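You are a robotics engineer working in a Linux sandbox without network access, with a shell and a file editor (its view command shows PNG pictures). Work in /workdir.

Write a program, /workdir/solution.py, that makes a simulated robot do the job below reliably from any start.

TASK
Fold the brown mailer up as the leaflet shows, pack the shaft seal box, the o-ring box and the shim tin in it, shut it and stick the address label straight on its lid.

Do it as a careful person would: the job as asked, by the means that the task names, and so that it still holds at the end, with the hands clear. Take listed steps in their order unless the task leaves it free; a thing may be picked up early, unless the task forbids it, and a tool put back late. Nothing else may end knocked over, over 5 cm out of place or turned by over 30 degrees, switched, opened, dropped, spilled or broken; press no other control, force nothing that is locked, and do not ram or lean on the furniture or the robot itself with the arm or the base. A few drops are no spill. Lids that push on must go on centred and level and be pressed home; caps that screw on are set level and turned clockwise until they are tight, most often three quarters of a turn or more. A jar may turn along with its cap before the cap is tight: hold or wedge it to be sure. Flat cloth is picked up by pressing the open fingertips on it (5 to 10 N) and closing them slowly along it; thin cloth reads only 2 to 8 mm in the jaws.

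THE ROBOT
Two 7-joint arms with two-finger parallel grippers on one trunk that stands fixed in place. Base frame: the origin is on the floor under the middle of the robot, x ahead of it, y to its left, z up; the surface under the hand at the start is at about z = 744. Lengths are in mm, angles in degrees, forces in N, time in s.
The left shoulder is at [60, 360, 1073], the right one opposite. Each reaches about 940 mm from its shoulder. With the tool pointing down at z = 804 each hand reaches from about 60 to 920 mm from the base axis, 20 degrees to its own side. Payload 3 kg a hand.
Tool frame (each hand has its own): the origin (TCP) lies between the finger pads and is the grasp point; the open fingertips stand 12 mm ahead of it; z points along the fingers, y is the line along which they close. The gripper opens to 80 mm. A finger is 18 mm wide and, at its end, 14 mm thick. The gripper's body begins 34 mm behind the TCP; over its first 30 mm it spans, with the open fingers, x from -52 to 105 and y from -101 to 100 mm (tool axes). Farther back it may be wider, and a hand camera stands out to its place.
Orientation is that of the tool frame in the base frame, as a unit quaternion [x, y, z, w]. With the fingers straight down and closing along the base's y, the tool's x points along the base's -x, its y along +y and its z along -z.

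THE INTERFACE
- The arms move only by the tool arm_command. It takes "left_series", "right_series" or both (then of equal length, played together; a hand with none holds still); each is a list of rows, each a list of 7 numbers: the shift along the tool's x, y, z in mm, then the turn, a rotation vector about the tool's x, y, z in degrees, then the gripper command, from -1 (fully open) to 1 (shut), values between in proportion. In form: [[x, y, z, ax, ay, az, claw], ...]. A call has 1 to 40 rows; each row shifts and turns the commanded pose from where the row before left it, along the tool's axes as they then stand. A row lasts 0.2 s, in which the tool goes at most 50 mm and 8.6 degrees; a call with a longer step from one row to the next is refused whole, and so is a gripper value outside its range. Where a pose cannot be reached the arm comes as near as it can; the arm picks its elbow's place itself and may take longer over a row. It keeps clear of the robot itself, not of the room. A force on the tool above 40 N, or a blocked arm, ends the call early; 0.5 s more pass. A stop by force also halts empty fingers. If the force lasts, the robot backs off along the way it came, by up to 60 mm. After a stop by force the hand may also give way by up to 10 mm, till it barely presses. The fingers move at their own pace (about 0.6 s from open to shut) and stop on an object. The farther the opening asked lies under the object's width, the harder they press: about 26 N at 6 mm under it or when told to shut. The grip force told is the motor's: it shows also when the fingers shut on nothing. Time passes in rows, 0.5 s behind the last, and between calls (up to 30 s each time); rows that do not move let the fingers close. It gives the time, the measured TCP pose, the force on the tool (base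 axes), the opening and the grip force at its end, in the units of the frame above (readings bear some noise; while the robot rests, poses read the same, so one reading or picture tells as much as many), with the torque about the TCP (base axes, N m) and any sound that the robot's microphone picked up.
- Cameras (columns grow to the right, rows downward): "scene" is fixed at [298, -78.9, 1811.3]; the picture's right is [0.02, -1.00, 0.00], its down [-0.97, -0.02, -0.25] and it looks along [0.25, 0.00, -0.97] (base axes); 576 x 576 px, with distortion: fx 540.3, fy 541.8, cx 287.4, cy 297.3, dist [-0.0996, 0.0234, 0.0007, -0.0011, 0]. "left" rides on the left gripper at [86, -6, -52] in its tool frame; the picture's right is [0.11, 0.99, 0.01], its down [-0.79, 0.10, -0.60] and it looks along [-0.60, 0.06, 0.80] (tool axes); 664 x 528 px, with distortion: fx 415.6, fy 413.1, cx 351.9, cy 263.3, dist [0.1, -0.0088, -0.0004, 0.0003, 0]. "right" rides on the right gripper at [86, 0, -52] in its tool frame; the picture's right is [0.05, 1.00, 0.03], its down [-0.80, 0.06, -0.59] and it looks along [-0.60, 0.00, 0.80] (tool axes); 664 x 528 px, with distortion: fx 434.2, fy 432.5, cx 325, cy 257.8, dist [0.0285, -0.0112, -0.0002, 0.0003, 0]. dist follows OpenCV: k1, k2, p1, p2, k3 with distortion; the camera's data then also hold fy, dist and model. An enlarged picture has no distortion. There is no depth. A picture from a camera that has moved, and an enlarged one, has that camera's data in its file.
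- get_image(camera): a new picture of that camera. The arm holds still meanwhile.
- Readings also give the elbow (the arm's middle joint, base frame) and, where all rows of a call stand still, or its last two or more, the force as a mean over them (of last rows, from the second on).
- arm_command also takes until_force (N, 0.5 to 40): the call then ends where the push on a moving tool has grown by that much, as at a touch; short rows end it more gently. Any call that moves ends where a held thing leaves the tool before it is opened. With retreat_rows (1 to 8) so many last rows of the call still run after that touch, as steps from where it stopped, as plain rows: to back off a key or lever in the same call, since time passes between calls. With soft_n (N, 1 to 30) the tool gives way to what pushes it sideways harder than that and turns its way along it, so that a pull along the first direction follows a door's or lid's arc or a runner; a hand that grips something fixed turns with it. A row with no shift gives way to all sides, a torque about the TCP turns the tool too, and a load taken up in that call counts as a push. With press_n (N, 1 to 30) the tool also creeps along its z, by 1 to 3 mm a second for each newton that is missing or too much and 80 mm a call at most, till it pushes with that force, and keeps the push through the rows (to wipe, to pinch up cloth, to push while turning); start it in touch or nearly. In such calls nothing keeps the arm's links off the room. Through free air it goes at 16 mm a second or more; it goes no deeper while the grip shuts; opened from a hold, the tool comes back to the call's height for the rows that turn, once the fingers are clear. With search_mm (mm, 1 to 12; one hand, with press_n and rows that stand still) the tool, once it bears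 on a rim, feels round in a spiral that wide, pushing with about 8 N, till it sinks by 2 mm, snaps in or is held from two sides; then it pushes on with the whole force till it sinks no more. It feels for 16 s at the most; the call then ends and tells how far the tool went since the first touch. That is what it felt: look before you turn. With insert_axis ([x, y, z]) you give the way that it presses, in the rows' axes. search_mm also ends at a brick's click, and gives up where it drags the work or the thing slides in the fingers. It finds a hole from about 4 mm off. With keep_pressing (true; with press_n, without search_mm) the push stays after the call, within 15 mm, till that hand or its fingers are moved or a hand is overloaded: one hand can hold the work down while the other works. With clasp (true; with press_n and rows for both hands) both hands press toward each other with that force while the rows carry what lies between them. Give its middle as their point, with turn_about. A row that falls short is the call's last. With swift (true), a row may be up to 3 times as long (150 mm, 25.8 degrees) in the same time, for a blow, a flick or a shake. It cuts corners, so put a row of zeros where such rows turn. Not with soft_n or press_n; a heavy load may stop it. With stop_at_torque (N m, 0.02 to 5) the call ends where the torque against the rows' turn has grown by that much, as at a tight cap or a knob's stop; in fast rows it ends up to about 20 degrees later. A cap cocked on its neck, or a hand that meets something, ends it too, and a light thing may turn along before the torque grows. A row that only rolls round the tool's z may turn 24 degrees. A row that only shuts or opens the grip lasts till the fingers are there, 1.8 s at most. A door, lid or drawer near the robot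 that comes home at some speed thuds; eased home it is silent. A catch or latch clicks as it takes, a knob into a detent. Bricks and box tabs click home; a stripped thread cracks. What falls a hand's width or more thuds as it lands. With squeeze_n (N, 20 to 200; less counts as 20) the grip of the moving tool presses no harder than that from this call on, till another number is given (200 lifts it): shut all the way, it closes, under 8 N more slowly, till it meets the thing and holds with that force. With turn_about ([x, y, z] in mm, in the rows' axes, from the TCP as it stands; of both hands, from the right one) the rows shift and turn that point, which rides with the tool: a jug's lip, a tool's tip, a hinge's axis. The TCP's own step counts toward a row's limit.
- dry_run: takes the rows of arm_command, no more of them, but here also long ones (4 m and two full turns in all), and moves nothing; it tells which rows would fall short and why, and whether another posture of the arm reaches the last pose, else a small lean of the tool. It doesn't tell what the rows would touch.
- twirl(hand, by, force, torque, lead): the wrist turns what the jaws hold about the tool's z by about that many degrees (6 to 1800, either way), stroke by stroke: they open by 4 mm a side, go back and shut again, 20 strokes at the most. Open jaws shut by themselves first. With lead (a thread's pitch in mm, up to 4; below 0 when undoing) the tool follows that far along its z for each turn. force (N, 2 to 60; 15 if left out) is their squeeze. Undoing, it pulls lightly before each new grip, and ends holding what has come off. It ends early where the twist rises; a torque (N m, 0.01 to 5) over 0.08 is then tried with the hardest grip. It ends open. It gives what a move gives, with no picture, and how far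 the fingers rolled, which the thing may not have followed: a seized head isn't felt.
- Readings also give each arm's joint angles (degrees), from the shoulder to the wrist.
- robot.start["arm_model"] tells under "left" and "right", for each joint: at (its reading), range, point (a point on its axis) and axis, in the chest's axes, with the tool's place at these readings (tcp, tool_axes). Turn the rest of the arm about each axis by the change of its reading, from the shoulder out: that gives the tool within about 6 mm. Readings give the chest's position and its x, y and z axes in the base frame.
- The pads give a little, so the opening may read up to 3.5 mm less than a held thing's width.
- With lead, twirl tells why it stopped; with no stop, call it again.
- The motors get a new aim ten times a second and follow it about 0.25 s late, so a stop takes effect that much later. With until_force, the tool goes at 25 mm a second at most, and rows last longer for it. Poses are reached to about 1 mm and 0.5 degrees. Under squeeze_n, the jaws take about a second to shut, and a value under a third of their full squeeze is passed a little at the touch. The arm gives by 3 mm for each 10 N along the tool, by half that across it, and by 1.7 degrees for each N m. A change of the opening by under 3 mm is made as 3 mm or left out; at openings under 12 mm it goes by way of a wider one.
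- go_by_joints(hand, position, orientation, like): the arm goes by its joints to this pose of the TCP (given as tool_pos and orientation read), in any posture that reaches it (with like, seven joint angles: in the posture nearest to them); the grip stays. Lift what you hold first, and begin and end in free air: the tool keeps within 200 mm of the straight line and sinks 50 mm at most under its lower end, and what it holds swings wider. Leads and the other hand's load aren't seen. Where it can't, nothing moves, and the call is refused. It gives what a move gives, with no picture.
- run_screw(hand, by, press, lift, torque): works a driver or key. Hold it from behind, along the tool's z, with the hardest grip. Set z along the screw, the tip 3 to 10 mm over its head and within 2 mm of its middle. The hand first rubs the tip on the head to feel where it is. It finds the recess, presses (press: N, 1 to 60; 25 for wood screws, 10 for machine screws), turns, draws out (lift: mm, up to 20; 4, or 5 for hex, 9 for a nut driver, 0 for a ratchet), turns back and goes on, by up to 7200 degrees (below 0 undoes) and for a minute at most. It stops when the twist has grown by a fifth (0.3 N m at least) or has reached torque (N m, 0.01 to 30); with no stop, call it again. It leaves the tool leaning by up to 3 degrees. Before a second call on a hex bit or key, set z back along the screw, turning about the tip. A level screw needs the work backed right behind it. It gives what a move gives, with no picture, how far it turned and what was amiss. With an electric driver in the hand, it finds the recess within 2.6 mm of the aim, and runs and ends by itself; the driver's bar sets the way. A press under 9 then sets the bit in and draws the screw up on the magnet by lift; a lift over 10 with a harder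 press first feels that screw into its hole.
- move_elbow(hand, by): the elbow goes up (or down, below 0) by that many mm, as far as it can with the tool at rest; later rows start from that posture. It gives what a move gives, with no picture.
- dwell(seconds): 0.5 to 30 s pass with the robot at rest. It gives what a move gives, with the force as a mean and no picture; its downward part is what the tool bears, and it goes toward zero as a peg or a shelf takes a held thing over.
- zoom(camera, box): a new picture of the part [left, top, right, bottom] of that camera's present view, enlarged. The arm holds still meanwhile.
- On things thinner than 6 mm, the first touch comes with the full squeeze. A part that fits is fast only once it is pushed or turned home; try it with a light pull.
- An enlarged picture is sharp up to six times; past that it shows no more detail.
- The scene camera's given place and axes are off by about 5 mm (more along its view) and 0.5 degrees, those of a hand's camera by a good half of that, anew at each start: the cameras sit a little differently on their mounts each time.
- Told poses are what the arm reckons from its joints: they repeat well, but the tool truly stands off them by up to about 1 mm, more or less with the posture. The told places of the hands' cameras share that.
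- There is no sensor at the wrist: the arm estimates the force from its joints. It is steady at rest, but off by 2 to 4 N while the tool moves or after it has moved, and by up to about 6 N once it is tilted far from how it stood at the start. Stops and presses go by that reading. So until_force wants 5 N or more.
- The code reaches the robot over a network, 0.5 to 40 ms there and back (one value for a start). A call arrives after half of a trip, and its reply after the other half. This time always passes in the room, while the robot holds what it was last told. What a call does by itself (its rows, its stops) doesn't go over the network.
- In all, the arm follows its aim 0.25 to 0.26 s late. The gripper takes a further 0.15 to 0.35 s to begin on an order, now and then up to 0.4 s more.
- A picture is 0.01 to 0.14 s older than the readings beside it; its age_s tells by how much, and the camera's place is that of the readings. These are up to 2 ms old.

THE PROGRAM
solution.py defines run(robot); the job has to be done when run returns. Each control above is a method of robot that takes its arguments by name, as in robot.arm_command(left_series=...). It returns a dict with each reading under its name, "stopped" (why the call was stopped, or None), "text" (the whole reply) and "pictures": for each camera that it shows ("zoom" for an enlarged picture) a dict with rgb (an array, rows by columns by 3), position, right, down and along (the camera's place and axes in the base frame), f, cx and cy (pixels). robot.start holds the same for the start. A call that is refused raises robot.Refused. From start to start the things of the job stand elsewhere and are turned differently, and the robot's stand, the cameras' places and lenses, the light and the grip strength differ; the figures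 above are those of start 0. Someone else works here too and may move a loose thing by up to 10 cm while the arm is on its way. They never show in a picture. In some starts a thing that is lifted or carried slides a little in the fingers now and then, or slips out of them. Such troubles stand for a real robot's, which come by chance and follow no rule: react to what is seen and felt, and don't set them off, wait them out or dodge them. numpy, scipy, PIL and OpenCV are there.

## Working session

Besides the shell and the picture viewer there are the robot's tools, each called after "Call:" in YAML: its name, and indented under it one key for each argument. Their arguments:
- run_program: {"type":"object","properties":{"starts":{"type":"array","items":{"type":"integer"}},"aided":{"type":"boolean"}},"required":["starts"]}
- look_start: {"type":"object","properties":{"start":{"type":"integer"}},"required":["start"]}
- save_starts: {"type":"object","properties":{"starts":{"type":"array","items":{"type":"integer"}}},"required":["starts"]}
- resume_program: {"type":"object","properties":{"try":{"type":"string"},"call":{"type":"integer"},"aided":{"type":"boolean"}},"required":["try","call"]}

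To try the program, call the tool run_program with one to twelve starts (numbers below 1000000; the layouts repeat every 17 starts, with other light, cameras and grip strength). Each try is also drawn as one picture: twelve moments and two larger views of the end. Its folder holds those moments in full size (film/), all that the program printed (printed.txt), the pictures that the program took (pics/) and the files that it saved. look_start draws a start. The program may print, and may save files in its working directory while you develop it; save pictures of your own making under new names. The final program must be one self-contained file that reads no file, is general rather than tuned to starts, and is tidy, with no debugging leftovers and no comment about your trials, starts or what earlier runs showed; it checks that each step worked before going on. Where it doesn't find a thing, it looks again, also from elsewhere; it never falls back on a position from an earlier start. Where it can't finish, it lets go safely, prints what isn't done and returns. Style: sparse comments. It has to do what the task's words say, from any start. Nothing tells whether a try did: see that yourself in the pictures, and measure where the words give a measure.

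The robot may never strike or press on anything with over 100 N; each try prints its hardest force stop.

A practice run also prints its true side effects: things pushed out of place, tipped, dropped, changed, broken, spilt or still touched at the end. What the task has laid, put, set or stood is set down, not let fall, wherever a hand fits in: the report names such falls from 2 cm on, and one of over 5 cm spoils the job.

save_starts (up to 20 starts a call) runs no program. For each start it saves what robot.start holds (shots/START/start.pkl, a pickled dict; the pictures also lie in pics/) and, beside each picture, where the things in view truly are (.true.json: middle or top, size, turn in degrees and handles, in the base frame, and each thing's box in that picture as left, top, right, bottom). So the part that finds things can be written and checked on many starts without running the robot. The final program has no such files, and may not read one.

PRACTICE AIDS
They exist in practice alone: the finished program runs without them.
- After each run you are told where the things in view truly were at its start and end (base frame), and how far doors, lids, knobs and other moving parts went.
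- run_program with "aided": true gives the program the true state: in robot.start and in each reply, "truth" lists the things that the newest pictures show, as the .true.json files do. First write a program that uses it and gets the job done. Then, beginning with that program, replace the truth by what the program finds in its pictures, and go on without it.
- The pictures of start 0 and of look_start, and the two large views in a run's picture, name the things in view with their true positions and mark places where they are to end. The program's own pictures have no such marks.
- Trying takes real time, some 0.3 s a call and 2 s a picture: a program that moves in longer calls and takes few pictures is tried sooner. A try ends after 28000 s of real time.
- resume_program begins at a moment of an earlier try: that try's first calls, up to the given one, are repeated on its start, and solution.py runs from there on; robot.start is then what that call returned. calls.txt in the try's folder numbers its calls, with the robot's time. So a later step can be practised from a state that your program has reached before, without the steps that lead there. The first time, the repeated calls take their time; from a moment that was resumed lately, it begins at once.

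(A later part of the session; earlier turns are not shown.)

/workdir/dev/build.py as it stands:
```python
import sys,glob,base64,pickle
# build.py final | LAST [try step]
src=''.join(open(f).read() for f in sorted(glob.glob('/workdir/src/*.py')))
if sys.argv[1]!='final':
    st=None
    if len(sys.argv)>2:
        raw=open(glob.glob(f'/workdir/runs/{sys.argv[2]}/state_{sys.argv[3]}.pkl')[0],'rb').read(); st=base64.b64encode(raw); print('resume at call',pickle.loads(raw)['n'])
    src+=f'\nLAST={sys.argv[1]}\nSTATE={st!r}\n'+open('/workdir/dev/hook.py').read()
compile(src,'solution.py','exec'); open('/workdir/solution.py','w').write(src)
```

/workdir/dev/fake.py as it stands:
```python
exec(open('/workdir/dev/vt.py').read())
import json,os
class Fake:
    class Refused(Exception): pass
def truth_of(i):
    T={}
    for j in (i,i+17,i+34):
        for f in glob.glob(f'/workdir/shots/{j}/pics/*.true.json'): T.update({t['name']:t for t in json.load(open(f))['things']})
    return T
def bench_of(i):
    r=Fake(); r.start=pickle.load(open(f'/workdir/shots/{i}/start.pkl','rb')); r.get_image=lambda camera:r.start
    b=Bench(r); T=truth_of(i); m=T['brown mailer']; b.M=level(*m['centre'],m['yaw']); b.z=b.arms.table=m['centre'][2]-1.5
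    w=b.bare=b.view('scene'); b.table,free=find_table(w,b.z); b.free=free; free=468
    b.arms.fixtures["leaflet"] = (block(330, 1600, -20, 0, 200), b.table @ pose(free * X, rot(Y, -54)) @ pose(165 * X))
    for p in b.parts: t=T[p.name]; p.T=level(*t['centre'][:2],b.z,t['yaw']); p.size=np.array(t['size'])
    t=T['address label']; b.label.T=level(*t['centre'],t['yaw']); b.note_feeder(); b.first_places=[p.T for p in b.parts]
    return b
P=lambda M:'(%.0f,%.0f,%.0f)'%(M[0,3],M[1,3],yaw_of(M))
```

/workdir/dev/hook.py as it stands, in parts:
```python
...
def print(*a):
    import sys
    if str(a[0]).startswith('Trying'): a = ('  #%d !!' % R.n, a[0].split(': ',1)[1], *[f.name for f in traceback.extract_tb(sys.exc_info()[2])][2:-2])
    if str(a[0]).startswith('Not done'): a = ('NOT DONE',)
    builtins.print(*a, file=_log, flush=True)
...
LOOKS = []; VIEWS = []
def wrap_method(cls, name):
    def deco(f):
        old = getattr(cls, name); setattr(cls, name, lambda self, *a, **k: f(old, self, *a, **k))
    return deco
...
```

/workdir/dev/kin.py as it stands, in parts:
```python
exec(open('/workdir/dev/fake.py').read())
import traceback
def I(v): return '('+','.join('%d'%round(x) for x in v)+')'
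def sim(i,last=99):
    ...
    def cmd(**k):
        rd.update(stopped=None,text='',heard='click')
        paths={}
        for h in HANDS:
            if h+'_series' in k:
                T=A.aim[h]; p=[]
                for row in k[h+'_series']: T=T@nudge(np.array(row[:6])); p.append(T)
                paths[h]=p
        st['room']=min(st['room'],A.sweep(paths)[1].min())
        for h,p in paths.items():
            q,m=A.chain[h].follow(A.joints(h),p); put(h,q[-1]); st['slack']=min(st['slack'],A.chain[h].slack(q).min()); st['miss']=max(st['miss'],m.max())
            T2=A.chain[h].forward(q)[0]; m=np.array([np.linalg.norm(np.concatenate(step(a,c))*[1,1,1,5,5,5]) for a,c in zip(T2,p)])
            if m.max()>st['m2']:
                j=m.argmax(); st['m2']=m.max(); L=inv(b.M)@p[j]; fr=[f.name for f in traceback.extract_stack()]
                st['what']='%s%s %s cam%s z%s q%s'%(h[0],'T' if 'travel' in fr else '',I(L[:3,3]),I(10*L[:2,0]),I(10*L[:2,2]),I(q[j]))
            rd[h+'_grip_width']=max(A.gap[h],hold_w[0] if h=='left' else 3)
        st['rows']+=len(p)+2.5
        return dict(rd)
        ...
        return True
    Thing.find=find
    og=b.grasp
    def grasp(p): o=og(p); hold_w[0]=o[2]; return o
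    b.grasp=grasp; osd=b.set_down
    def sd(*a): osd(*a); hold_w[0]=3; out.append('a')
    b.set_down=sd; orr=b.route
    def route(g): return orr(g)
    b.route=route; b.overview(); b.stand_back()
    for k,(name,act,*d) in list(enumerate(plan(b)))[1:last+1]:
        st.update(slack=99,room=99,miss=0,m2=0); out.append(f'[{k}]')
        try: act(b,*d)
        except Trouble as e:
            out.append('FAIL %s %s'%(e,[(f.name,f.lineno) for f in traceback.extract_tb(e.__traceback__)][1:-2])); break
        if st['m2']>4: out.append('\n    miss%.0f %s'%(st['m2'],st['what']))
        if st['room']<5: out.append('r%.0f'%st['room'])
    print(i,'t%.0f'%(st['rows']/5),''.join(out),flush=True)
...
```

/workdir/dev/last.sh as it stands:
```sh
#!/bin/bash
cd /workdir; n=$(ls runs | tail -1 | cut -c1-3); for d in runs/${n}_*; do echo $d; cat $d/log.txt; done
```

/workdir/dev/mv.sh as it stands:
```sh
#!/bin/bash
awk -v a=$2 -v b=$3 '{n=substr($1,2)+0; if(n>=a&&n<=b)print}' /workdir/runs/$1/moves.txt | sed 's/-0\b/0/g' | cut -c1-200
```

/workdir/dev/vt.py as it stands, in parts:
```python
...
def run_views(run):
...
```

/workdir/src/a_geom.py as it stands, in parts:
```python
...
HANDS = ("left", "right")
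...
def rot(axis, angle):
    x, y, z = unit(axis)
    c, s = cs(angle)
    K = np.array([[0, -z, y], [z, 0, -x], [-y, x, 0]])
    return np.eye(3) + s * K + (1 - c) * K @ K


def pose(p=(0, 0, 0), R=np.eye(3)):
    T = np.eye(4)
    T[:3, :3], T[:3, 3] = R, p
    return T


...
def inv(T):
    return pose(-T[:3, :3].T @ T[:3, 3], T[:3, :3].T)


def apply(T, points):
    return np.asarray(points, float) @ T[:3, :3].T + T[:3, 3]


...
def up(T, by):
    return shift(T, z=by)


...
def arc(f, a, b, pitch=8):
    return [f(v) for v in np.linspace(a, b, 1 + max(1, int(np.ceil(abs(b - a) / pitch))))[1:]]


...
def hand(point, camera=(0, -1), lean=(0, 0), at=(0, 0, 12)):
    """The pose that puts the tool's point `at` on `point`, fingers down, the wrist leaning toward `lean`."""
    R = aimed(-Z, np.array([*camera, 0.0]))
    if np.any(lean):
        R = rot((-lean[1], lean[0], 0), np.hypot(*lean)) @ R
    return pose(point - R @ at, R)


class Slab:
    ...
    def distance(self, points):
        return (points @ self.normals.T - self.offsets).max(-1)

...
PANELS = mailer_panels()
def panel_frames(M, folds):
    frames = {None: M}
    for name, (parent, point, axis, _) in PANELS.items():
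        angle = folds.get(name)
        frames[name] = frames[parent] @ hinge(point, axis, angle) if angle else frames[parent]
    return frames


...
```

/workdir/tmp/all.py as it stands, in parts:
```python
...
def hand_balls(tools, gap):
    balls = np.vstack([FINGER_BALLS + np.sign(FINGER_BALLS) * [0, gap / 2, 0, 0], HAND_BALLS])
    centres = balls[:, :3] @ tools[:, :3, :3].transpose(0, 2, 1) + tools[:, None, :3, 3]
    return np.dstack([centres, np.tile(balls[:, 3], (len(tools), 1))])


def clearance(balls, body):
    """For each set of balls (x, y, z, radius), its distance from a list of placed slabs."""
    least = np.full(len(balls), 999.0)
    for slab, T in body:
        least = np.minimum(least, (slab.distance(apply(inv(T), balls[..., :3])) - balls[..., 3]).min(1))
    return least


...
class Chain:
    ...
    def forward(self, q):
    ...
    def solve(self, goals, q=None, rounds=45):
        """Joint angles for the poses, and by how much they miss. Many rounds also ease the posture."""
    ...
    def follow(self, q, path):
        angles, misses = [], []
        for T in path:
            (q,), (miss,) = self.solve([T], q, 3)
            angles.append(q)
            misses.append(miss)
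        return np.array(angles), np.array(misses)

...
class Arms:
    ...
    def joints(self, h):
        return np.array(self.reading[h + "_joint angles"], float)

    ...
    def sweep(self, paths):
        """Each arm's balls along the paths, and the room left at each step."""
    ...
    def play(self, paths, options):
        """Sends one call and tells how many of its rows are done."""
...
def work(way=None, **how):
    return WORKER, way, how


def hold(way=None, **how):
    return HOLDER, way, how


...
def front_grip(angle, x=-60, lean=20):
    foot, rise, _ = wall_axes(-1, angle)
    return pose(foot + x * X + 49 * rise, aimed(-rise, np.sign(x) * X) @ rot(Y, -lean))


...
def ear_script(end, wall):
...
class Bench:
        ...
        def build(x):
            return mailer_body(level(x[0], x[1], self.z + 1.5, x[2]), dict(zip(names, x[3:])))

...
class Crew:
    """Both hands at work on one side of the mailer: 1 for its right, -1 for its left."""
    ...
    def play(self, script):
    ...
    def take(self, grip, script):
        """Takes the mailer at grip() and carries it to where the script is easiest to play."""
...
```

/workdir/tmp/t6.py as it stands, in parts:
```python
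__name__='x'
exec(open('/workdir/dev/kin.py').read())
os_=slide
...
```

```bash
cd /workdir && python3 - <<'EOF'
s=open('dev/kin.py').read()
s=s.replace("    b.route=route;","""    obp=b.best_place
    def bp(*a):
        o=obp(*a)
        if o[1]>6 or V: out.append(' c%.0f%s'%(o[1],P(o[0])))
        return o
    b.best_place=bp; osw=A.sweep
    def sw(paths):
        balls,room=osw(paths); j=room.argmin()
        if room[j]<st['room']:
            st['room']=room[j]; who='arms'
            for h in paths:
                for k,f in A.fixtures.items():
                    if clearance(balls[h][j:j+1],[f])[0]<=room[j]+1e-6: who=k+str(int(np.argmin(f[0].distance(apply(inv(f[1]),balls[h][j,:,:3]))-balls[h][j,:,3])))
            st['who']=who+('T' if 'travel' in [f.name for f in traceback.extract_stack()] else '')+''.join(h[0]+I((inv(b.M)@(paths[h][j] if h in paths else A.aim[h]))[:3,3]) for h in HANDS)
        return balls,room
    A.sweep=sw
    b.route=route;""").replace("st['room']=min(st['room'],A.sweep(paths)[1].min())","pass").replace("'r%.0f'%st['room']","' r%.0f %s '%(st['room'],st['who'])").replace("[1:-2])); break","[1:-2])+st['who']); break").replace("import traceback","import traceback; V=os.environ.get('V')")
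open('dev/kin.py','w').write(s)
EOF
export OMP_NUM_THREADS=1; (V=1 python3 dev/kin.py "range(0,17,2)" 2 > tmp/k1.txt 2>&1 & V=1 python3 dev/kin.py "range(1,17,2)" 2 > tmp/k2.txt 2>&1; wait); cat tmp/k1.txt tmp/k2.txt
```

```text
0 t125 [1] c2(456,-17,-96) c1(451,-125,-86)[2] c15(470,40,-105) c13(470,-20,-75) c13(470,-20,-75)aaFAIL an arm has no room to move [('raise_back_wall', 1490), ('play', 1368)]armsl(-60,-7,189)r(15,-10,8)
2 t168 [1] c0(472,35,-92) c1(465,26,-82)[2] c16(470,250,-105) c12(470,40,-75) c12(470,40,-75)a r2 armsl(-50,53,195)r(15,-10,9) 
4 t132 [1] c19(368,-7,-100) c20(368,7,-80)
    miss30 rT (167,-82,145) cam(5,9) z(0,0) q(30,-24,22,174,19,27,-103)[2] c32(410,220,-105) c15(410,70,-60) c15(410,70,-60)aaFAIL an arm has no room to move [('raise_back_wall', 1490), ('play', 1368)]armsl(-46,239,74)r(15,-10,39)
6 t188 [1] c1(453,-5,-90) c1(457,-73,-79)a[2] c19(470,190,-105) c12(470,10,-75) c12(470,10,-75)a r2 armsl(-50,53,195)r(15,-10,9) 
8 t203 [1] c6(410,124,-93) c32(413,98,-73)aa
    miss29 r (55,-52,49) cam(10,0) z(0,-1) q(-111,-27,164,128,25,32,-52)[2] c36(440,250,-90) c25(440,220,-75) c25(440,220,-75)a r2 armsl(-50,53,195)r(15,-10,8) 
10 t188 [1] c0(499,-40,-94) c0(500,-30,-94)[2] c13(530,100,-90) c13(530,70,-75) c13(530,70,-90)aa r2 armsl(-15,-10,9)r(50,53,195) 
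12 t140 [1] c1(417,-3,-104) c1(432,27,-94)aa
    miss27 rT (167,-82,134) cam(5,9) z(0,0) q(35,-19,-5,174,-4,23,-100)[2] c13(470,70,-105) c12(470,10,-75) c12(470,40,-75)aFAIL an arm has no room to move [('raise_back_wall', 1490), ('play', 1368)]armsl(-46,239,74)r(15,-10,134)
14 t214 [1] c1(472,-36,-101) c0(478,-45,-91)a[2] c14(530,190,-105) c14(530,130,-75) c14(530,130,-75)aaa r2 armsl(-50,53,195)r(15,-10,9) 
16 t168 [1] c1(518,138,-86) c1(522,89,-76)a[2] c38(500,250,-120) c11(518,138,-86) c11(518,138,-86) r2 armsl(-50,53,195)r(15,-10,9) 
1 t98 [1] c6(402,159,-105) c16(389,13,-85)aaaFAIL an arm has no room to move [('raise_front_wall', 1473), ('play', 1368)]armsl(-10,26,9)r(55,-38,67)
3 t187 [1] c6(360,19,-106) c28(357,-7,-86)aa[2] c28(410,160,-105) c14(410,40,-60) c14(410,40,-60)aFAIL an arm has no room to move [('raise_back_wall', 1490), ('play', 1368)]armsl(-46,239,74)r(15,-10,102)
5 t223 [1] c1(418,0,-99) c1(418,-6,-79)aaa[2] c21(440,220,-105) c15(470,100,-60) c15(470,100,-60)a r2 armsl(-50,53,195)r(15,-10,8) 
7 t189 [1] c0(473,61,-87) c1(467,51,-77)aa[2] c20(470,220,-105) c12(470,70,-75) c12(470,70,-75) r2 armsl(-50,53,195)r(15,-10,9) 
9 t158 [1] c1(415,70,-105) c10(410,22,-95)aaa
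    miss44 r (55,-52,49) cam(10,0) z(0,-1) q(-114,-22,164,136,27,27,-45)[2] c14(500,220,-105) c12(470,100,-75) c12(470,100,-75)aFAIL an arm has no room to move [('raise_back_wall', 1490), ('play', 1368)]armsl(-50,51,195)r(15,-10,8)
11 t154 [1] c3(541,7,-105) c1(563,10,-105)
    miss5 lT (-85,-107,139) cam(-10,-1) z(0,4) q(30,8,-9,150,-52,-1,-28)[2] c12(563,10,-105) c14(590,10,-60) c11(563,10,-105) r2 armsl(-15,-10,8)r(50,53,195) 
13 t192 [1] c1(497,-62,-92) c1(496,-72,-92)aa[2] c14(530,100,-90) c12(500,-50,-75) c12(500,-50,-75) r2 armsl(-50,53,195)r(15,-10,9) 
15 t172 [1] c0(453,56,-87) c1(452,27,-77)
    miss61 r (55,-65,49) cam(10,0) z(-1,1) q(-120,-22,164,143,6,8,-49)[2] c33(470,130,-90) c14(440,100,-75) c14(440,100,-75)a r2 armsl(-50,53,195)r(15,-10,9) 
```

```bash
cd /workdir && dev/ed <<'EOF'
@@@
press, grip = hand((-15, -10, 1.5)), front_grip(front)
===
press, grip = hand((-75, -5, 1.5)), front_grip(front)
@@@
hold([up(hand((-60, -30, 0), (-1, -1)), 130), up(press, 120)], gap=80),
===
hold([up(hand((-80, -40, 0), (-1, -1)), 130), up(press, 120)], gap=30),
@@@
def dump(b):
===
IK = []
@wrap_method(Arms, 'play')
def _(old, a, paths, options):
    q0 = {h: a.joints(h) for h in paths}
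    try: return old(a, paths, options)
    finally:
        if not a.reading['stopped']: IK.extend((h, q0[h], np.array(p, np.float32), a.joints(h)) for h, p in paths.items())
def dump(b):
@@@
dict(looks=LOOKS, views=VIEWS)
===
dict(looks=LOOKS, views=VIEWS, ik=IK)
EOF
python3 dev/build.py 12 070_start14 2
```

```text
resume at call 86
```

Call:
resume_program:
  try: "070_start14"
  call: 86
  aided: true

```text
start 14: the program ran to its end; ended at 361 s after 121 calls; force stops 3, the hardest at 40 N; side effects: none; picture: runs/072_start14/film.png
truly, at the start (base frame, mm): brown mailer middle [509.0, -57.0, 746.0], turned -81.0 degrees; shaft seal box middle [648.0, 323.0, 754.0], turned 12.0 degrees; brown mailer inside top [512.0, -56.0, 747.0], turned -81.0 degrees; o-ring box middle [796.0, 110.0, 752.0], turned 170.0 degrees; shim tin middle [636.0, 228.0, 753.0], turned 161.0 degrees; address label middle [618.0, -300.0, 819.0], turned -106.0 degrees; label feeder middle [656.0, -311.0, 782.0], turned -106.0 degrees; brown mailer right inner wall middle [539.0, -249.0, 746.0], turned to 0.0 degrees (shut 90.0, open 0.0); brown mailer right wall top middle [533.0, -215.0, 746.0], turned to 0.0 degrees (shut 90.0, open 0.0); brown mailer right outer wall middle [528.0, -180.0, 746.0], turned to -0.0 degrees (shut 90.0, open 0.0); brown mailer right back ear middle [615.0, -158.0, 746.0], turned to 0.0 degrees (shut 90.0, open 0.0); brown mailer right front ear middle [439.0, -186.0, 746.0], turned to -0.0 degrees (shut 90.0, open 0.0); brown mailer right lid wing middle [703.0, -133.0, 746.0], turned to 0.0 degrees (shut 90.0, open 0.0); brown mailer back wall middle [598.0, -43.0, 746.0], turned to -0.0 degrees (shut 90.0, open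 0.0); brown mailer left inner wall middle [478.0, 135.0, 746.0], turned to 0.0 degrees (shut 90.0, open 0.0); brown mailer front wall middle [419.0, -71.0, 746.0], turned to 0.0 degrees (shut 90.0, open 0.0)
truly, at the end (base frame, mm): brown mailer middle [563.0, 163.0, 746.0], turned -77.0 degrees; shaft seal box middle [778.0, 520.0, 754.0], turned 12.0 degrees; brown mailer inside top [567.0, 164.0, 747.0], turned -77.0 degrees; o-ring box middle [781.0, 420.0, 752.0], turned 170.0 degrees; shim tin middle [779.0, 321.0, 753.0], turned 161.0 degrees; address label middle [618.0, -300.0, 819.0], turned -106.0 degrees; brown mailer left lid wing middle [612.0, 283.0, 866.0], turned to -1.0 degrees (shut 90.0, open 0.0); brown mailer left front ear middle [471.0, 260.0, 775.0], turned to -0.0 degrees (shut 90.0, open 0.0); brown mailer left wall top middle [526.0, 318.0, 746.0], turned to 0.2 degrees (shut 90.0, open 0.0); brown mailer left outer wall middle [534.0, 284.0, 746.0], turned to 0.3 degrees (shut 90.0, open 0.0); brown mailer left inner wall middle [518.0, 352.0, 747.0], turned to 0.1 degrees (shut 90.0, open 0.0); brown mailer left back ear middle [613.0, 289.0, 773.0], turned to -34.3 degrees (shut 90.0, open 0.0); brown mailer lid middle [635.0, 180.0, 865.0], turned to 2.0 degrees (shut 90.0, open 0.0); brown mailer front wall middle [497.0, 147.0, 776.0], turned to 74.7 degrees (shut 90.0, open 0.0); brown mailer tuck flap middle [644.0, 182.0, 950.0], turned to 0.9 degrees (shut 90.0, open 0.0); brown mailer back wall middle [625.0, 177.0, 777.0], turned to 81.5 degrees (shut 90.0, open 0.0)
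truly, parts that move: brown mailer right inner wall turns from 90 (shut) to 0 (open) degrees: 0 at the start, -0.1 to 2.3 on the way, 0.1 at the end; brown mailer right wall top turns from 90 (shut) to 0 (open) degrees: 0 at the start, -0.2 to 2.4 on the way, -0.1 at the end; brown mailer right outer wall turns from 90 (shut) to 0 (open) degrees: -0 at the start, -0 to 2.1 on the way, 0.1 at the end; brown mailer right back ear turns from 90 (shut) to 0 (open) degrees: 0 at the start, -68.3 to 21.6 on the way, 21.6 at the end; brown mailer right front ear turns from 90 (shut) to 0 (open) degrees: -0 at the start, -0 to 151.9 on the way, 84.3 at the end; brown mailer right lid wing turns from 90 (shut) to 0 (open) degrees: 0 at the start, 0 to 1 on the way, 0.9 at the end; brown mailer back wall turns from 90 (shut) to 0 (open) degrees: -0 at the start, -0 to 159.3 on the way, 81.5 at the end; brown mailer left inner wall turns from 90 (shut) to 0 (open) degrees: 0 at the start, 0 to 0.2 on the way, 0.1 at the end
```

```bash
cd /workdir && dev/last.sh | cut -c1-220
```

```text
runs/072_start14
[2] #88 t138 
  #88 route (490,-46,-90) -> (500,40,-90)
  #91 look 0.65,0.67,0.97,0.69,0.97
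  #114 STOP row 16 (right hand): 40 N 
  #115 STOP row 14 (right hand): 40 N 
  #122 look 0.04,0.07,0.05,0.11,0.95 moved(29,-34,19) B37
  #141 STOP row 18 (left hand): 40 N 
  #149 look 0.88 moved(-1,-7,1) F62 B96 L7/5
[3] #152 t258 
  #152 route (460,10,-69) -> (560,160,-75)
  #159 aside shim tin (636,226,0) -> (780,320,0)
  #170 aside shaft seal box (648,323,12) -> (780,520,12)
  #199 look 0.89,0.97 B81/81 L3/2 feR84/84 beR22
  #202 !! an ear is not folded in
  #204 SHORT [('left', '(-26,26,26,118,-164,-33,87)', 'row 4: joint 5, 6 at its end (1 is at the shoulder); short by 43.0 mm and 1.0 degrees)')]
  #204 !! a pose was out of reach stand_back travel go move <lambda>
  #205 SHORT [('left', '(-27,25,26,119,-163,-33,86)', 'row 1: joint 5, 6 at its end (1 is at the shoulder); short by 18.0 mm and 1.0 degrees)')]
  #205 !! a pose was out of reach stand_back travel go move <lambda>
  #206 SHORT [('left', '(-28,24,27,120,-162,-33,86)', 'row 1: joint 5, 6 at its end (1 is at the shoulder); short by 38.0 mm and 1.0 degrees)')]
  #206 !! a pose was out of reach stand_back travel go move <lambda>
NOT DONE
  #207 SHORT [('left', '(-28,24,27,120,-162,-33,85)', 'row 1: joint 5, 6 at its end (1 is at the shoulder); short by 37.0 mm and 1.0 degrees)')]
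o(h, arms.choose(h, ways, max(gap, arms.gap[h]), body), gap=gap, mm=mm)
    ~~~~~~~^^^^^^^^^^^^^^^^^^^^^^^^^^^^^^^^^^^^^^^^^^^^^^^^^^^^^^^^^^^^^^^^^^^^^^
  File "solution.py", line 393, in go
    self.move({h: np.reshape(way, (-1, 4, 4))}, **how)
    ~~~~~~~~~^^^^^^^^^^^^^^^^^^^^^^^^^^^^^^^^^^^^^^^^^
  File "solution.py", line 353, in move
    done = self.play({h: path[:40] for h, path in paths.items()}, options)
  File "solution.py", line 1730, in <lambda>
    old = getattr(cls, name); setattr(cls, name, lambda self, *a, **k: f(old, self, *a, **k))
                                                                       ~^^^^^^^^^^^^^^^^^^^^
  File "solution.py", line 1773, in _
    try: return old(a, paths, options)
                ~~~^^^^^^^^^^^^^^^^^^^
  File "solution.py", line 382, in play
    raise OutOfReach("a pose was out of reach")
<run_path>.OutOfReach: a pose was out of reach

end #207 t361 cpu 13 real 423
```

```bash
cd /workdir && cat > tmp/t9.py <<'EOF'
exec(open('/workdir/dev/fake.py').read())
np.set_printoptions(precision=0)
V,d=run_views('072_start14'); b=bench_of(14); A=b.arms; E=[]
for h,q0,p,q1 in d['ik']:
    p=p.astype(float); q,m=A.chain[h].follow(q0,p); e=np.abs(q[-1]-q1).max(); E.append(e)
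    if e>14: print(h[0],len(p),q0,q1,q[-1]-q1)
print(np.percentile(E,[50,80,90]))
h,q0,p,q1=d['ik'][-1]; c=A.chain[h]; T=c.forward(q1[None])[0]; (e,),m=c.solve(T); print(e,m,T[0,:3,3]); bl=c.balls(np.linspace(q1,e,15),80); print((bl[...,2]-bl[...,3]).min(1), clearance(bl,A.fixtures.values()))
EOF
OMP_NUM_THREADS=1 python3 tmp/t9.py; dev/mv.sh 072_start14 108 117;  dev/mv.sh 072_start14 138 145; dev/mv.sh 072_start14 193 197
```

```text
r 13 [  16.   20.   34.  133.  124.  -10. -172.] [ 89.  26. -52. 127.  32.  41.  15.] [ -62.   16.   68.  -43.  132.  -74. -149.]
l 9 [  -2.   32.    8.  124. -135.  -20.   67.] [ -26.   26.   26.  118. -164.  -33.   87.] [  3.  -5. -26. -31.   6.  -0. -15.]
l 7 [ -26.   26.   26.  118. -164.  -33.   87.] [ -27.   25.   26.  119. -163.  -33.   86.] [-15.  -2.  -2. -32.  -1.  -0.  -6.]
l 6 [ -27.   25.   26.  119. -163.  -33.   86.] [ -28.   24.   27.  120. -162.  -33.   86.] [-13.  -1.  -3. -33.  -2.   0.  -5.]
l 6 [ -28.   24.   27.  120. -162.  -33.   86.] [ -28.   24.   27.  120. -162.  -33.   85.] [-12.  -1.  -3. -33.  -2.  -0.  -4.]
[1. 2. 6.]
[ -10.    0.   17.  151.   47.   25. -111.] [0.] [501. 296. 893.]
[803. 803. 803. 803. 803. 803. 803. 803. 803. 803. 803. 803. 803. 803. 803.] [63. 63. 63. 63. 63. 63. 63. 63. 63. 63. 63. 63. 63. 63. 63.]
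#108  l(-36,239,68) f(-2,0,1) g80 j29 R(57,-68,38) f(1,-2,1) g3 j30 M(0,1,9)/0 t7 F81 B2
#109  l(-36,239,68) f(-2,0,1) g80 j29 R(56,-69,39) f(-2,0,0) g50 j29 M(0,0,7)/0 t7 F74 sR0
#110  l(-36,239,68) f(-1,1,2) g80 j29 R(77,-84,92) f(-1,-1,-1) g50 j23 M(0,-1,7)/0 t7 
#111  l(-36,239,68) f(-2,1,1) g80 j29 R(76,-5,123) f(-3,-1,1) g30 j47 M(1,-2,7)/0 t7 
#112  l(-36,239,68) f(-2,2,0) g80 j29 R(75,-5,27) f(-2,-3,1) g30 j50 M(1,-3,7)/0 t7 
#113  l(-36,239,68) f(-2,2,0) g80 j29 R(75,-5,2) f(1,-3,13) g29 j51 M(1,-2,0)/0 t0 B9 L6
#114  L(-53,2,183) f(-3,-2,1) g80 j29 r(74,-6,2) f(-1,-2,2) g30 j51 M(14,-24,0)/12 t0 B81
#115  L(-54,-23,177) f(-2,1,0) g80 j25 R(75,-4,2) f(0,-4,3) g30 j51 M(27,-36,0)/21 t0 
#116  L(-54,-26,176) f(-6,1,4) g80 j25 R(75,-4,2) f(2,-4,16) g29 j51 M(27,-36,0)/21 t0 L9
#117  L(-83,182,210) f(-1,1,1) g80 j48 r(75,-4,2) f(1,0,12) g30 j51 M(28,-34,0)/19 t0 B36 L1
#138  L(-45,-40,79) f(-3,1,5) g80 j44 r(190,0,2) f(-2,-6,16) g80 j42 M(-1,0,0)/0 t0 L11 beR-5
#139  L(-45,-40,78) f(-2,2,4) g0 j44 r(190,0,2) f(-1,-6,16) g80 j42 M(-2,-1,0)/0 t0 
#140  L(-44,35,37) f(-2,1,3) g0 j52 r(190,0,2) f(-2,-6,16) g80 j42 M(-2,-1,0)/0 t0 B132 L4 beR-1
#141  L(-44,26,26) f(-1,1,5) g10 j51 r(190,2,2) f(0,0,2) g80 j42 M(-1,-6,0)/2 t0 B144 beR-20 beL-20
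#142  L(-44,19,15) f(-3,2,21) g0 j50 R(190,1,2) f(0,0,17) g80 j42 M(-1,-6,0)/2 t0 B159 L-1 beR-67 beL-67
#143  L(-44,19,15) f(-3,2,20) g0 j50 R(190,1,2) f(0,0,17) g80 j42 M(-1,-6,0)/2 t0 beR-68 beL-68
#144  L(-45,-53,168) f(-1,2,2) g0 j42 r(190,1,2) f(0,0,18) g80 j42 M(-1,-6,0)/2 t0 F61 L5 beR-36
#145  L(-46,109,257) f(0,1,0) g0 j57 r(190,1,2) f(0,0,16) g80 j42 M(-1,-6,0)/2 t0 
#193  l(-56,-61,37) f(0,0,10) g3 j13 R(207,-25,114) f(0,-1,0) g80 j60 M(0,1,0)/0 t0 
#194  l(-56,-60,37) f(1,0,8) g3 j13 R(160,148,130) f(0,-1,0) g80 j33 M(0,1,0)/0 t0 B92
#195  l(-57,-61,37) f(-6,-2,8) g3 j13 R(133,146,33) f(6,4,3) g79 j23 M(-2,-1,0)/0 t0 B99 L3 beR-45
#196  l(-56,-60,37) f(1,2,8) g3 j13 R(105,26,21) f(-2,-1,0) g80 j29 M(0,1,0)/0 t0 B81 feR84 beR22
#197  l(-56,-60,37) f(2,1,6) g3 j13 R(207,25,103) f(-1,-2,0) g80 j40 M(0,1,0)/0 t0 
```

```bash
cd /workdir && dev/mv.sh 070_start14 178 188; cat > tmp/t10.py <<'EOF'
exec(open('/workdir/dev/fake.py').read())
sc=ear_script(1,88)
for a,T in zip(np.linspace(0,153,17)[1:],sc[2][1]):
    f={'back':88,'lid':4,'front':87,('front ear',1):85}; fr=panel_frames(pose(),f); B=hand_balls(T[None],80)[0]; o=''
    for k in ('lid',('wing',1),'tuck',('front ear',1),'front'):
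        d=PANELS[k][3].distance(apply(inv(fr[k]),B[:,:3]))-B[:,3]; o+=' %4.0f(%2d)'%(d.min(),d.argmin())
    print('%3.0f'%a,o)
EOF
OMP_NUM_THREADS=1 python3 tmp/t10.py
```

```text
#179  L(-56,-60,36) f(0,-3,11) g3 j34 r(284,-17,310) f(-1,-1,-1) g80 j40 M(0,1,0)/0 t0 F87
#180  l(-56,-60,36) f(1,-3,9) g3 j34 R(206,-104,130) f(0,0,1) g80 j27 M(0,1,0)/0 t0 
#181  l(-56,-60,36) f(1,-2,9) g3 j34 R(177,-98,29) f(0,0,1) g80 j33 M(0,1,0)/0 t0 
#182  l(-56,-60,36) f(-1,-1,7) g3 j34 R(107,-31,34) f(1,1,0) g80 j54 M(0,0,0)/0 t0 feR153
#183  l(-56,-60,36) f(-2,0,6) g3 j34 R(207,-24,113) f(-1,-1,0) g80 j42 M(0,1,0)/0 t0 B85 feR85
#184  l(-56,-60,36) f(-1,0,8) g3 j34 R(160,148,135) f(-1,-1,1) g80 j56 M(0,1,0)/0 t0 
#185  l(-56,-60,36) f(0,0,7) g3 j34 R(131,145,35) f(0,0,-1) g80 j44 M(0,1,0)/0 t0 
#186  l(-56,-60,36) f(-1,-2,7) g3 j34 R(105,27,28) f(-1,1,1) g80 j26 M(-1,1,0)/0 t0 B82 beR146
#187  l(-56,-60,36) f(-2,-1,8) g3 j34 R(207,26,111) f(-2,-1,-1) g80 j34 M(0,1,0)/0 t0 B79 beR81
#188  l(-56,-60,36) f(-1,-1,7) g3 j34 R(286,-17,311) f(-2,0,-1) g80 j40 M(0,1,0)/0 t0 
 10    36(21)   -1(17)   43(21)   33(12)   63(12)
 19    42(12)    7(11)   51(21)   29(12)   53(17)
 29    34(12)    7(16)   45(17)   26(12)   44(17)
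 38    31(17)    4(16)   37(17)   25(12)   37(17)
 48    31(17)   11(16)   33(17)   22( 2)   32(17)
 57    29(11)   16(21)   35(17)   16( 2)   28(17)
 67    28( 0)   16(21)   38(17)   13( 2)   26(17)
 76    31( 0)   13(21)   38(16)   11( 2)   24(17)
 86    34( 0)   10(21)   42(16)   10( 2)   21(16)
 96    36( 0)   14(21)   44(17)    7( 1)   18(16)
105    36( 0)   16(21)   45(17)    6( 1)   17(16)
115    36( 0)   18(21)   45(17)    6( 1)   16(16)
124    34( 0)   18(21)   44(17)    7( 1)   16(15)
134    30(21)   18(21)   42(17)    9( 9)   14(15)
143    25(21)   16(21)   39(17)    8(20)    8(20)
153    20(21)   13(21)   35(17)    5(20)    3(20)
```

```bash
cd /workdir && python3 - <<'EOF'
s=open('dev/build.py').read()
s=s.replace("compile(src","if len(sys.argv)>4: src+=open(sys.argv[4]).read()\ncompile(src")
open('dev/build.py','w').write(s)
EOF
cat > tmp/x1.py <<'EOF'

def fine(script, n=2):
    out=[]
    for role,way,how in script:
        if way is None: out.append((role,way,how)); continue
        way=np.reshape(way,(-1,4,4))
        for i in range(0,len(way),n): out.append((role,way[i:i+n],how if i+n>=len(way) else {k:v for k,v in how.items() if k!='rest'}))
    return out
def fold_side(bench, side):
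    folds, crew = bench.folds, Crew(bench, side); bench.loose=[]; bench.best_place=lambda m:(bench.M,0)
    crew.take(lambda: front_grip(folds["front"]), [])
    crew.play([hold(arc(front_grip, crew.front, 87) + [up(front_grip(87), -4)], mm=5, rest=1)])
    crew.play(fine(ear_script(-1, 87),8)); crew.play(fine(ear_script(1, 88)))
    def push(a): return hand(59*Y+rot(X,a)@[40,218,-1.5],(1,0),(10,0),(0,-20,12))
    crew.play([work([hand((200,50,280),(1,-1)),up(push(76),50)],gap=40),work(push(76))])
    for a in (96,102,108,114):
        crew.play([work(arc(push,76,a,4),rest=20),work(arc(push,a,82,4))])
    raise SystemExit
EOF
python3 dev/build.py 12 070_start14 3 tmp/x1.py
```

```text
resume at call 144
```

Call:
resume_program:
  try: "070_start14"
  call: 144
  aided: true

```text
start 14: the program ran to its end; ended at 361 s after 80 calls; force stops 0; side effects: none; picture: runs/073_start14/film.png
truly, at the start (base frame, mm): brown mailer middle [509.0, -57.0, 746.0], turned -81.0 degrees; shaft seal box middle [648.0, 323.0, 754.0], turned 12.0 degrees; brown mailer inside top [512.0, -56.0, 747.0], turned -81.0 degrees; o-ring box middle [796.0, 110.0, 752.0], turned 170.0 degrees; shim tin middle [636.0, 228.0, 753.0], turned 161.0 degrees; address label middle [618.0, -300.0, 819.0], turned -106.0 degrees; label feeder middle [656.0, -311.0, 782.0], turned -106.0 degrees; brown mailer right inner wall middle [539.0, -249.0, 746.0], turned to 0.0 degrees (shut 90.0, open 0.0); brown mailer right wall top middle [533.0, -215.0, 746.0], turned to 0.0 degrees (shut 90.0, open 0.0); brown mailer right outer wall middle [528.0, -180.0, 746.0], turned to -0.0 degrees (shut 90.0, open 0.0); brown mailer right back ear middle [615.0, -158.0,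 746.0], turned to 0.0 degrees (shut 90.0, open 0.0); brown mailer right front ear middle [439.0, -186.0, 746.0], turned to -0.0 degrees (shut 90.0, open 0.0); brown mailer right lid wing middle [703.0, -133.0, 746.0], turned to 0.0 degrees (shut 90.0, open 0.0); brown mailer back wall middle [598.0, -43.0, 746.0], turned to -0.0 degrees (shut 90.0, open 0.0); brown mailer left inner wall middle [478.0, 135.0, 746.0], turned to 0.0 degrees (shut 90.0, open 0.0); brown mailer front wall middle [419.0, -71.0, 746.0], turned to 0.0 degrees (shut 90.0, open 0.0)
truly, at the end (base frame, mm): brown mailer middle [496.0, 14.0, 746.0], turned -91.0 degrees; shaft seal box middle [648.0, 323.0, 754.0], turned 12.0 degrees; brown mailer inside top [500.0, 14.0, 747.0], turned -91.0 degrees; o-ring box middle [781.0, 420.0, 752.0], turned 170.0 degrees; shim tin middle [636.0, 228.0, 753.0], turned 161.0 degrees; address label middle [618.0, -300.0, 819.0], turned -106.0 degrees; brown mailer right lid wing middle [568.0, -93.0, 866.0], turned to 1.2 degrees (shut 90.0, open 0.0); brown mailer left lid wing middle [570.0, 118.0, 866.0], turned to 1.2 degrees (shut 90.0, open 0.0); brown mailer tuck flap middle [576.0, 13.0, 950.0], turned to 0.9 degrees (shut 90.0, open 0.0); brown mailer left inner wall middle [499.0, 208.0, 746.0], turned to 0.2 degrees (shut 90.0, open 0.0); brown mailer right inner wall middle [494.0, -180.0, 746.0], turned to -0.1 degrees (shut 90.0, open 0.0); label feeder middle [656.0, -311.0, 782.0], turned -106.0 degrees; brown mailer left front ear middle [431.0, 131.0, 775.0], turned to 0.0 degrees (shut 90.0, open 0.0); brown mailer left wall top middle [499.0, 174.0, 746.0], turned to -0.2 degrees (shut 90.0, open 0.0); brown mailer right wall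 top middle [494.0, -146.0, 746.0], turned to 0.0 degrees (shut 90.0, open 0.0); brown mailer right front ear middle [453.0, -76.0, 782.0], turned to 89.4 degrees (shut 90.0, open 0.0)
truly, parts that move: brown mailer right inner wall turns from 90 (shut) to 0 (open) degrees: 0 at the start, -0.1 to 0 on the way, -0.1 at the end; brown mailer right wall top turns from 90 (shut) to 0 (open) degrees: 0 at the start, -0.1 to 0.1 on the way, 0 at the end; brown mailer right outer wall turns from 90 (shut) to 0 (open) degrees: -0 at the start, -0 to 0.1 on the way, 0 at the end; brown mailer right back ear turns from 90 (shut) to 0 (open) degrees: 0 at the start, -28 to 0 on the way, -12.8 at the end; brown mailer right front ear turns from 90 (shut) to 0 (open) degrees: -0 at the start, -0 to 152 on the way, 89.4 at the end; brown mailer right lid wing turns from 90 (shut) to 0 (open) degrees: 0 at the start, 0 to 4.6 on the way, 1.2 at the end; brown mailer back wall turns from 90 (shut) to 0 (open) degrees: -0 at the start, -0 to 148.2 on the way, 81.4 at the end; brown mailer left inner wall turns from 90 (shut) to 0 (open) degrees: 0 at the start, 0 to 0.4 on the way, 0.2 at the end
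```

```bash
cd /workdir && dev/last.sh | cut -c1-220; dev/mv.sh 073_start14 158 200 | sed 's/ l(.*g3 j[0-9]* / /; s/M(.*t[0-9]//'
```

```text
runs/073_start14
[3] #146 t235 
  #146 route (492,13,-91) -> (492,13,-91)
  #148 look 0.87 beL0/-13!
  #153 look 0.84 beL0/-13!
  #166 !! an arm has no room to move play
  #170 look 0.77 feR0/84!
  #173 route (494,12,-91) -> (494,12,-91)
  #175 look 0.79 feR1/84! beL0/-13!
  #180 look 0.78 feR1/84! beL0/-13!
  #193 !! an arm has no room to move play
  #197 look 0.78 feR1/87!
  #200 route (496,14,-91) -> (496,14,-91)
  #203 look 0.79 feR1/87! beL0/-13!
  #208 look 0.79 feR1/87! beL0/-13!
  #220 !! an arm has no room to move play
NOT DONE
end #224 t361 cpu 3 real 281
#158  R(206,-104,130) f(0,-1,3) g80 j10  
#159 go_by_joints R(207,-103,129) f(-1,-1,-1) g80 j9  
#160  R(177,-99,30) f(-1,-2,1) g80 j14  
#161  R(156,-24,34) f(0,-2,0) g80 j29  feR76 beR-13
#162  R(107,-31,34) f(-1,1,0) g80 j32  feR152
#163  R(177,-25,34) f(-2,0,1) g80 j27  feR84
#164  R(208,-25,113) f(-1,-1,-2) g80 j23  
#165  R(160,149,129) f(0,-1,0) g80 j58  
#166 go_by_joints R(160,148,129) f(-2,-1,-1) g80 j56  B84
#167  L(-55,-61,37) f(-1,-2,2) g23 j32 r(160,148,129) f(-1,-1,-1) g80 j56  F77
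#168  L(-285,-19,311) f(-2,-1,1) g80 j28 r(159,148,129) f(-1,-3,1) g80 j56  
#169  l(-284,-19,310) f(-2,0,0) g80 j28 R(284,-15,311) f(-1,-2,-1) g80 j30  
#170 go_by_joints l(-284,-19,310) f(-1,-1,0) g80 j28 R(285,-15,310) f(1,-1,1) g80 j27  
#174  l(-285,-21,310) f(-2,-1,0) g80 j28 R(285,-13,311) f(0,-1,1) g80 j28  
#175  L(-81,-86,100) f(-1,-2,0) g44 j26 r(285,-13,311) f(-1,0,0) g80 j27  F75
#179  L(-57,-69,36) f(0,-1,0) g44 j37 r(285,-13,311) f(-1,-2,0) g80 j27  
#180  L(-56,-69,37) f(0,-1,2) g3 j37 r(285,-13,311) f(-1,-2,0) g80 j27  
#184  L(-57,-62,38) f(0,-5,16) g3 j33 r(286,-14,311) f(-1,-2,1) g80 j27  F87
#185  R(206,-104,130) f(-1,0,1) g80 j10  
#186 go_by_joints R(207,-103,130) f(-1,0,1) g80 j9  
#187  R(177,-99,30) f(-1,-1,0) g80 j14  
#188  R(156,-24,34) f(0,-2,0) g80 j29  
#189  R(107,-31,33) f(0,0,0) g80 j32  feR150
#190  R(177,-25,34) f(-1,-1,0) g80 j27  feR87
#191  R(208,-24,114) f(-1,0,-1) g80 j23  
#192  R(160,148,129) f(0,-1,1) g80 j58  
#193 go_by_joints R(160,148,129) f(-1,-1,-1) g80 j56  
#194  L(-57,-61,38) f(-1,-1,0) g23 j33 r(159,148,129) f(-2,-1,-1) g80 j56  F76
#195  L(-285,-21,310) f(0,-1,0) g80 j27 r(160,148,128) f(0,0,-1) g80 j56  B83
#196  l(-284,-21,310) f(0,-1,1) g80 j27 R(286,-14,310) f(0,-2,0) g80 j30  
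#197 go_by_joints l(-285,-21,310) f(-1,0,1) g80 j27 R(285,-14,310) f(-1,-2,0) g80 j28  
```

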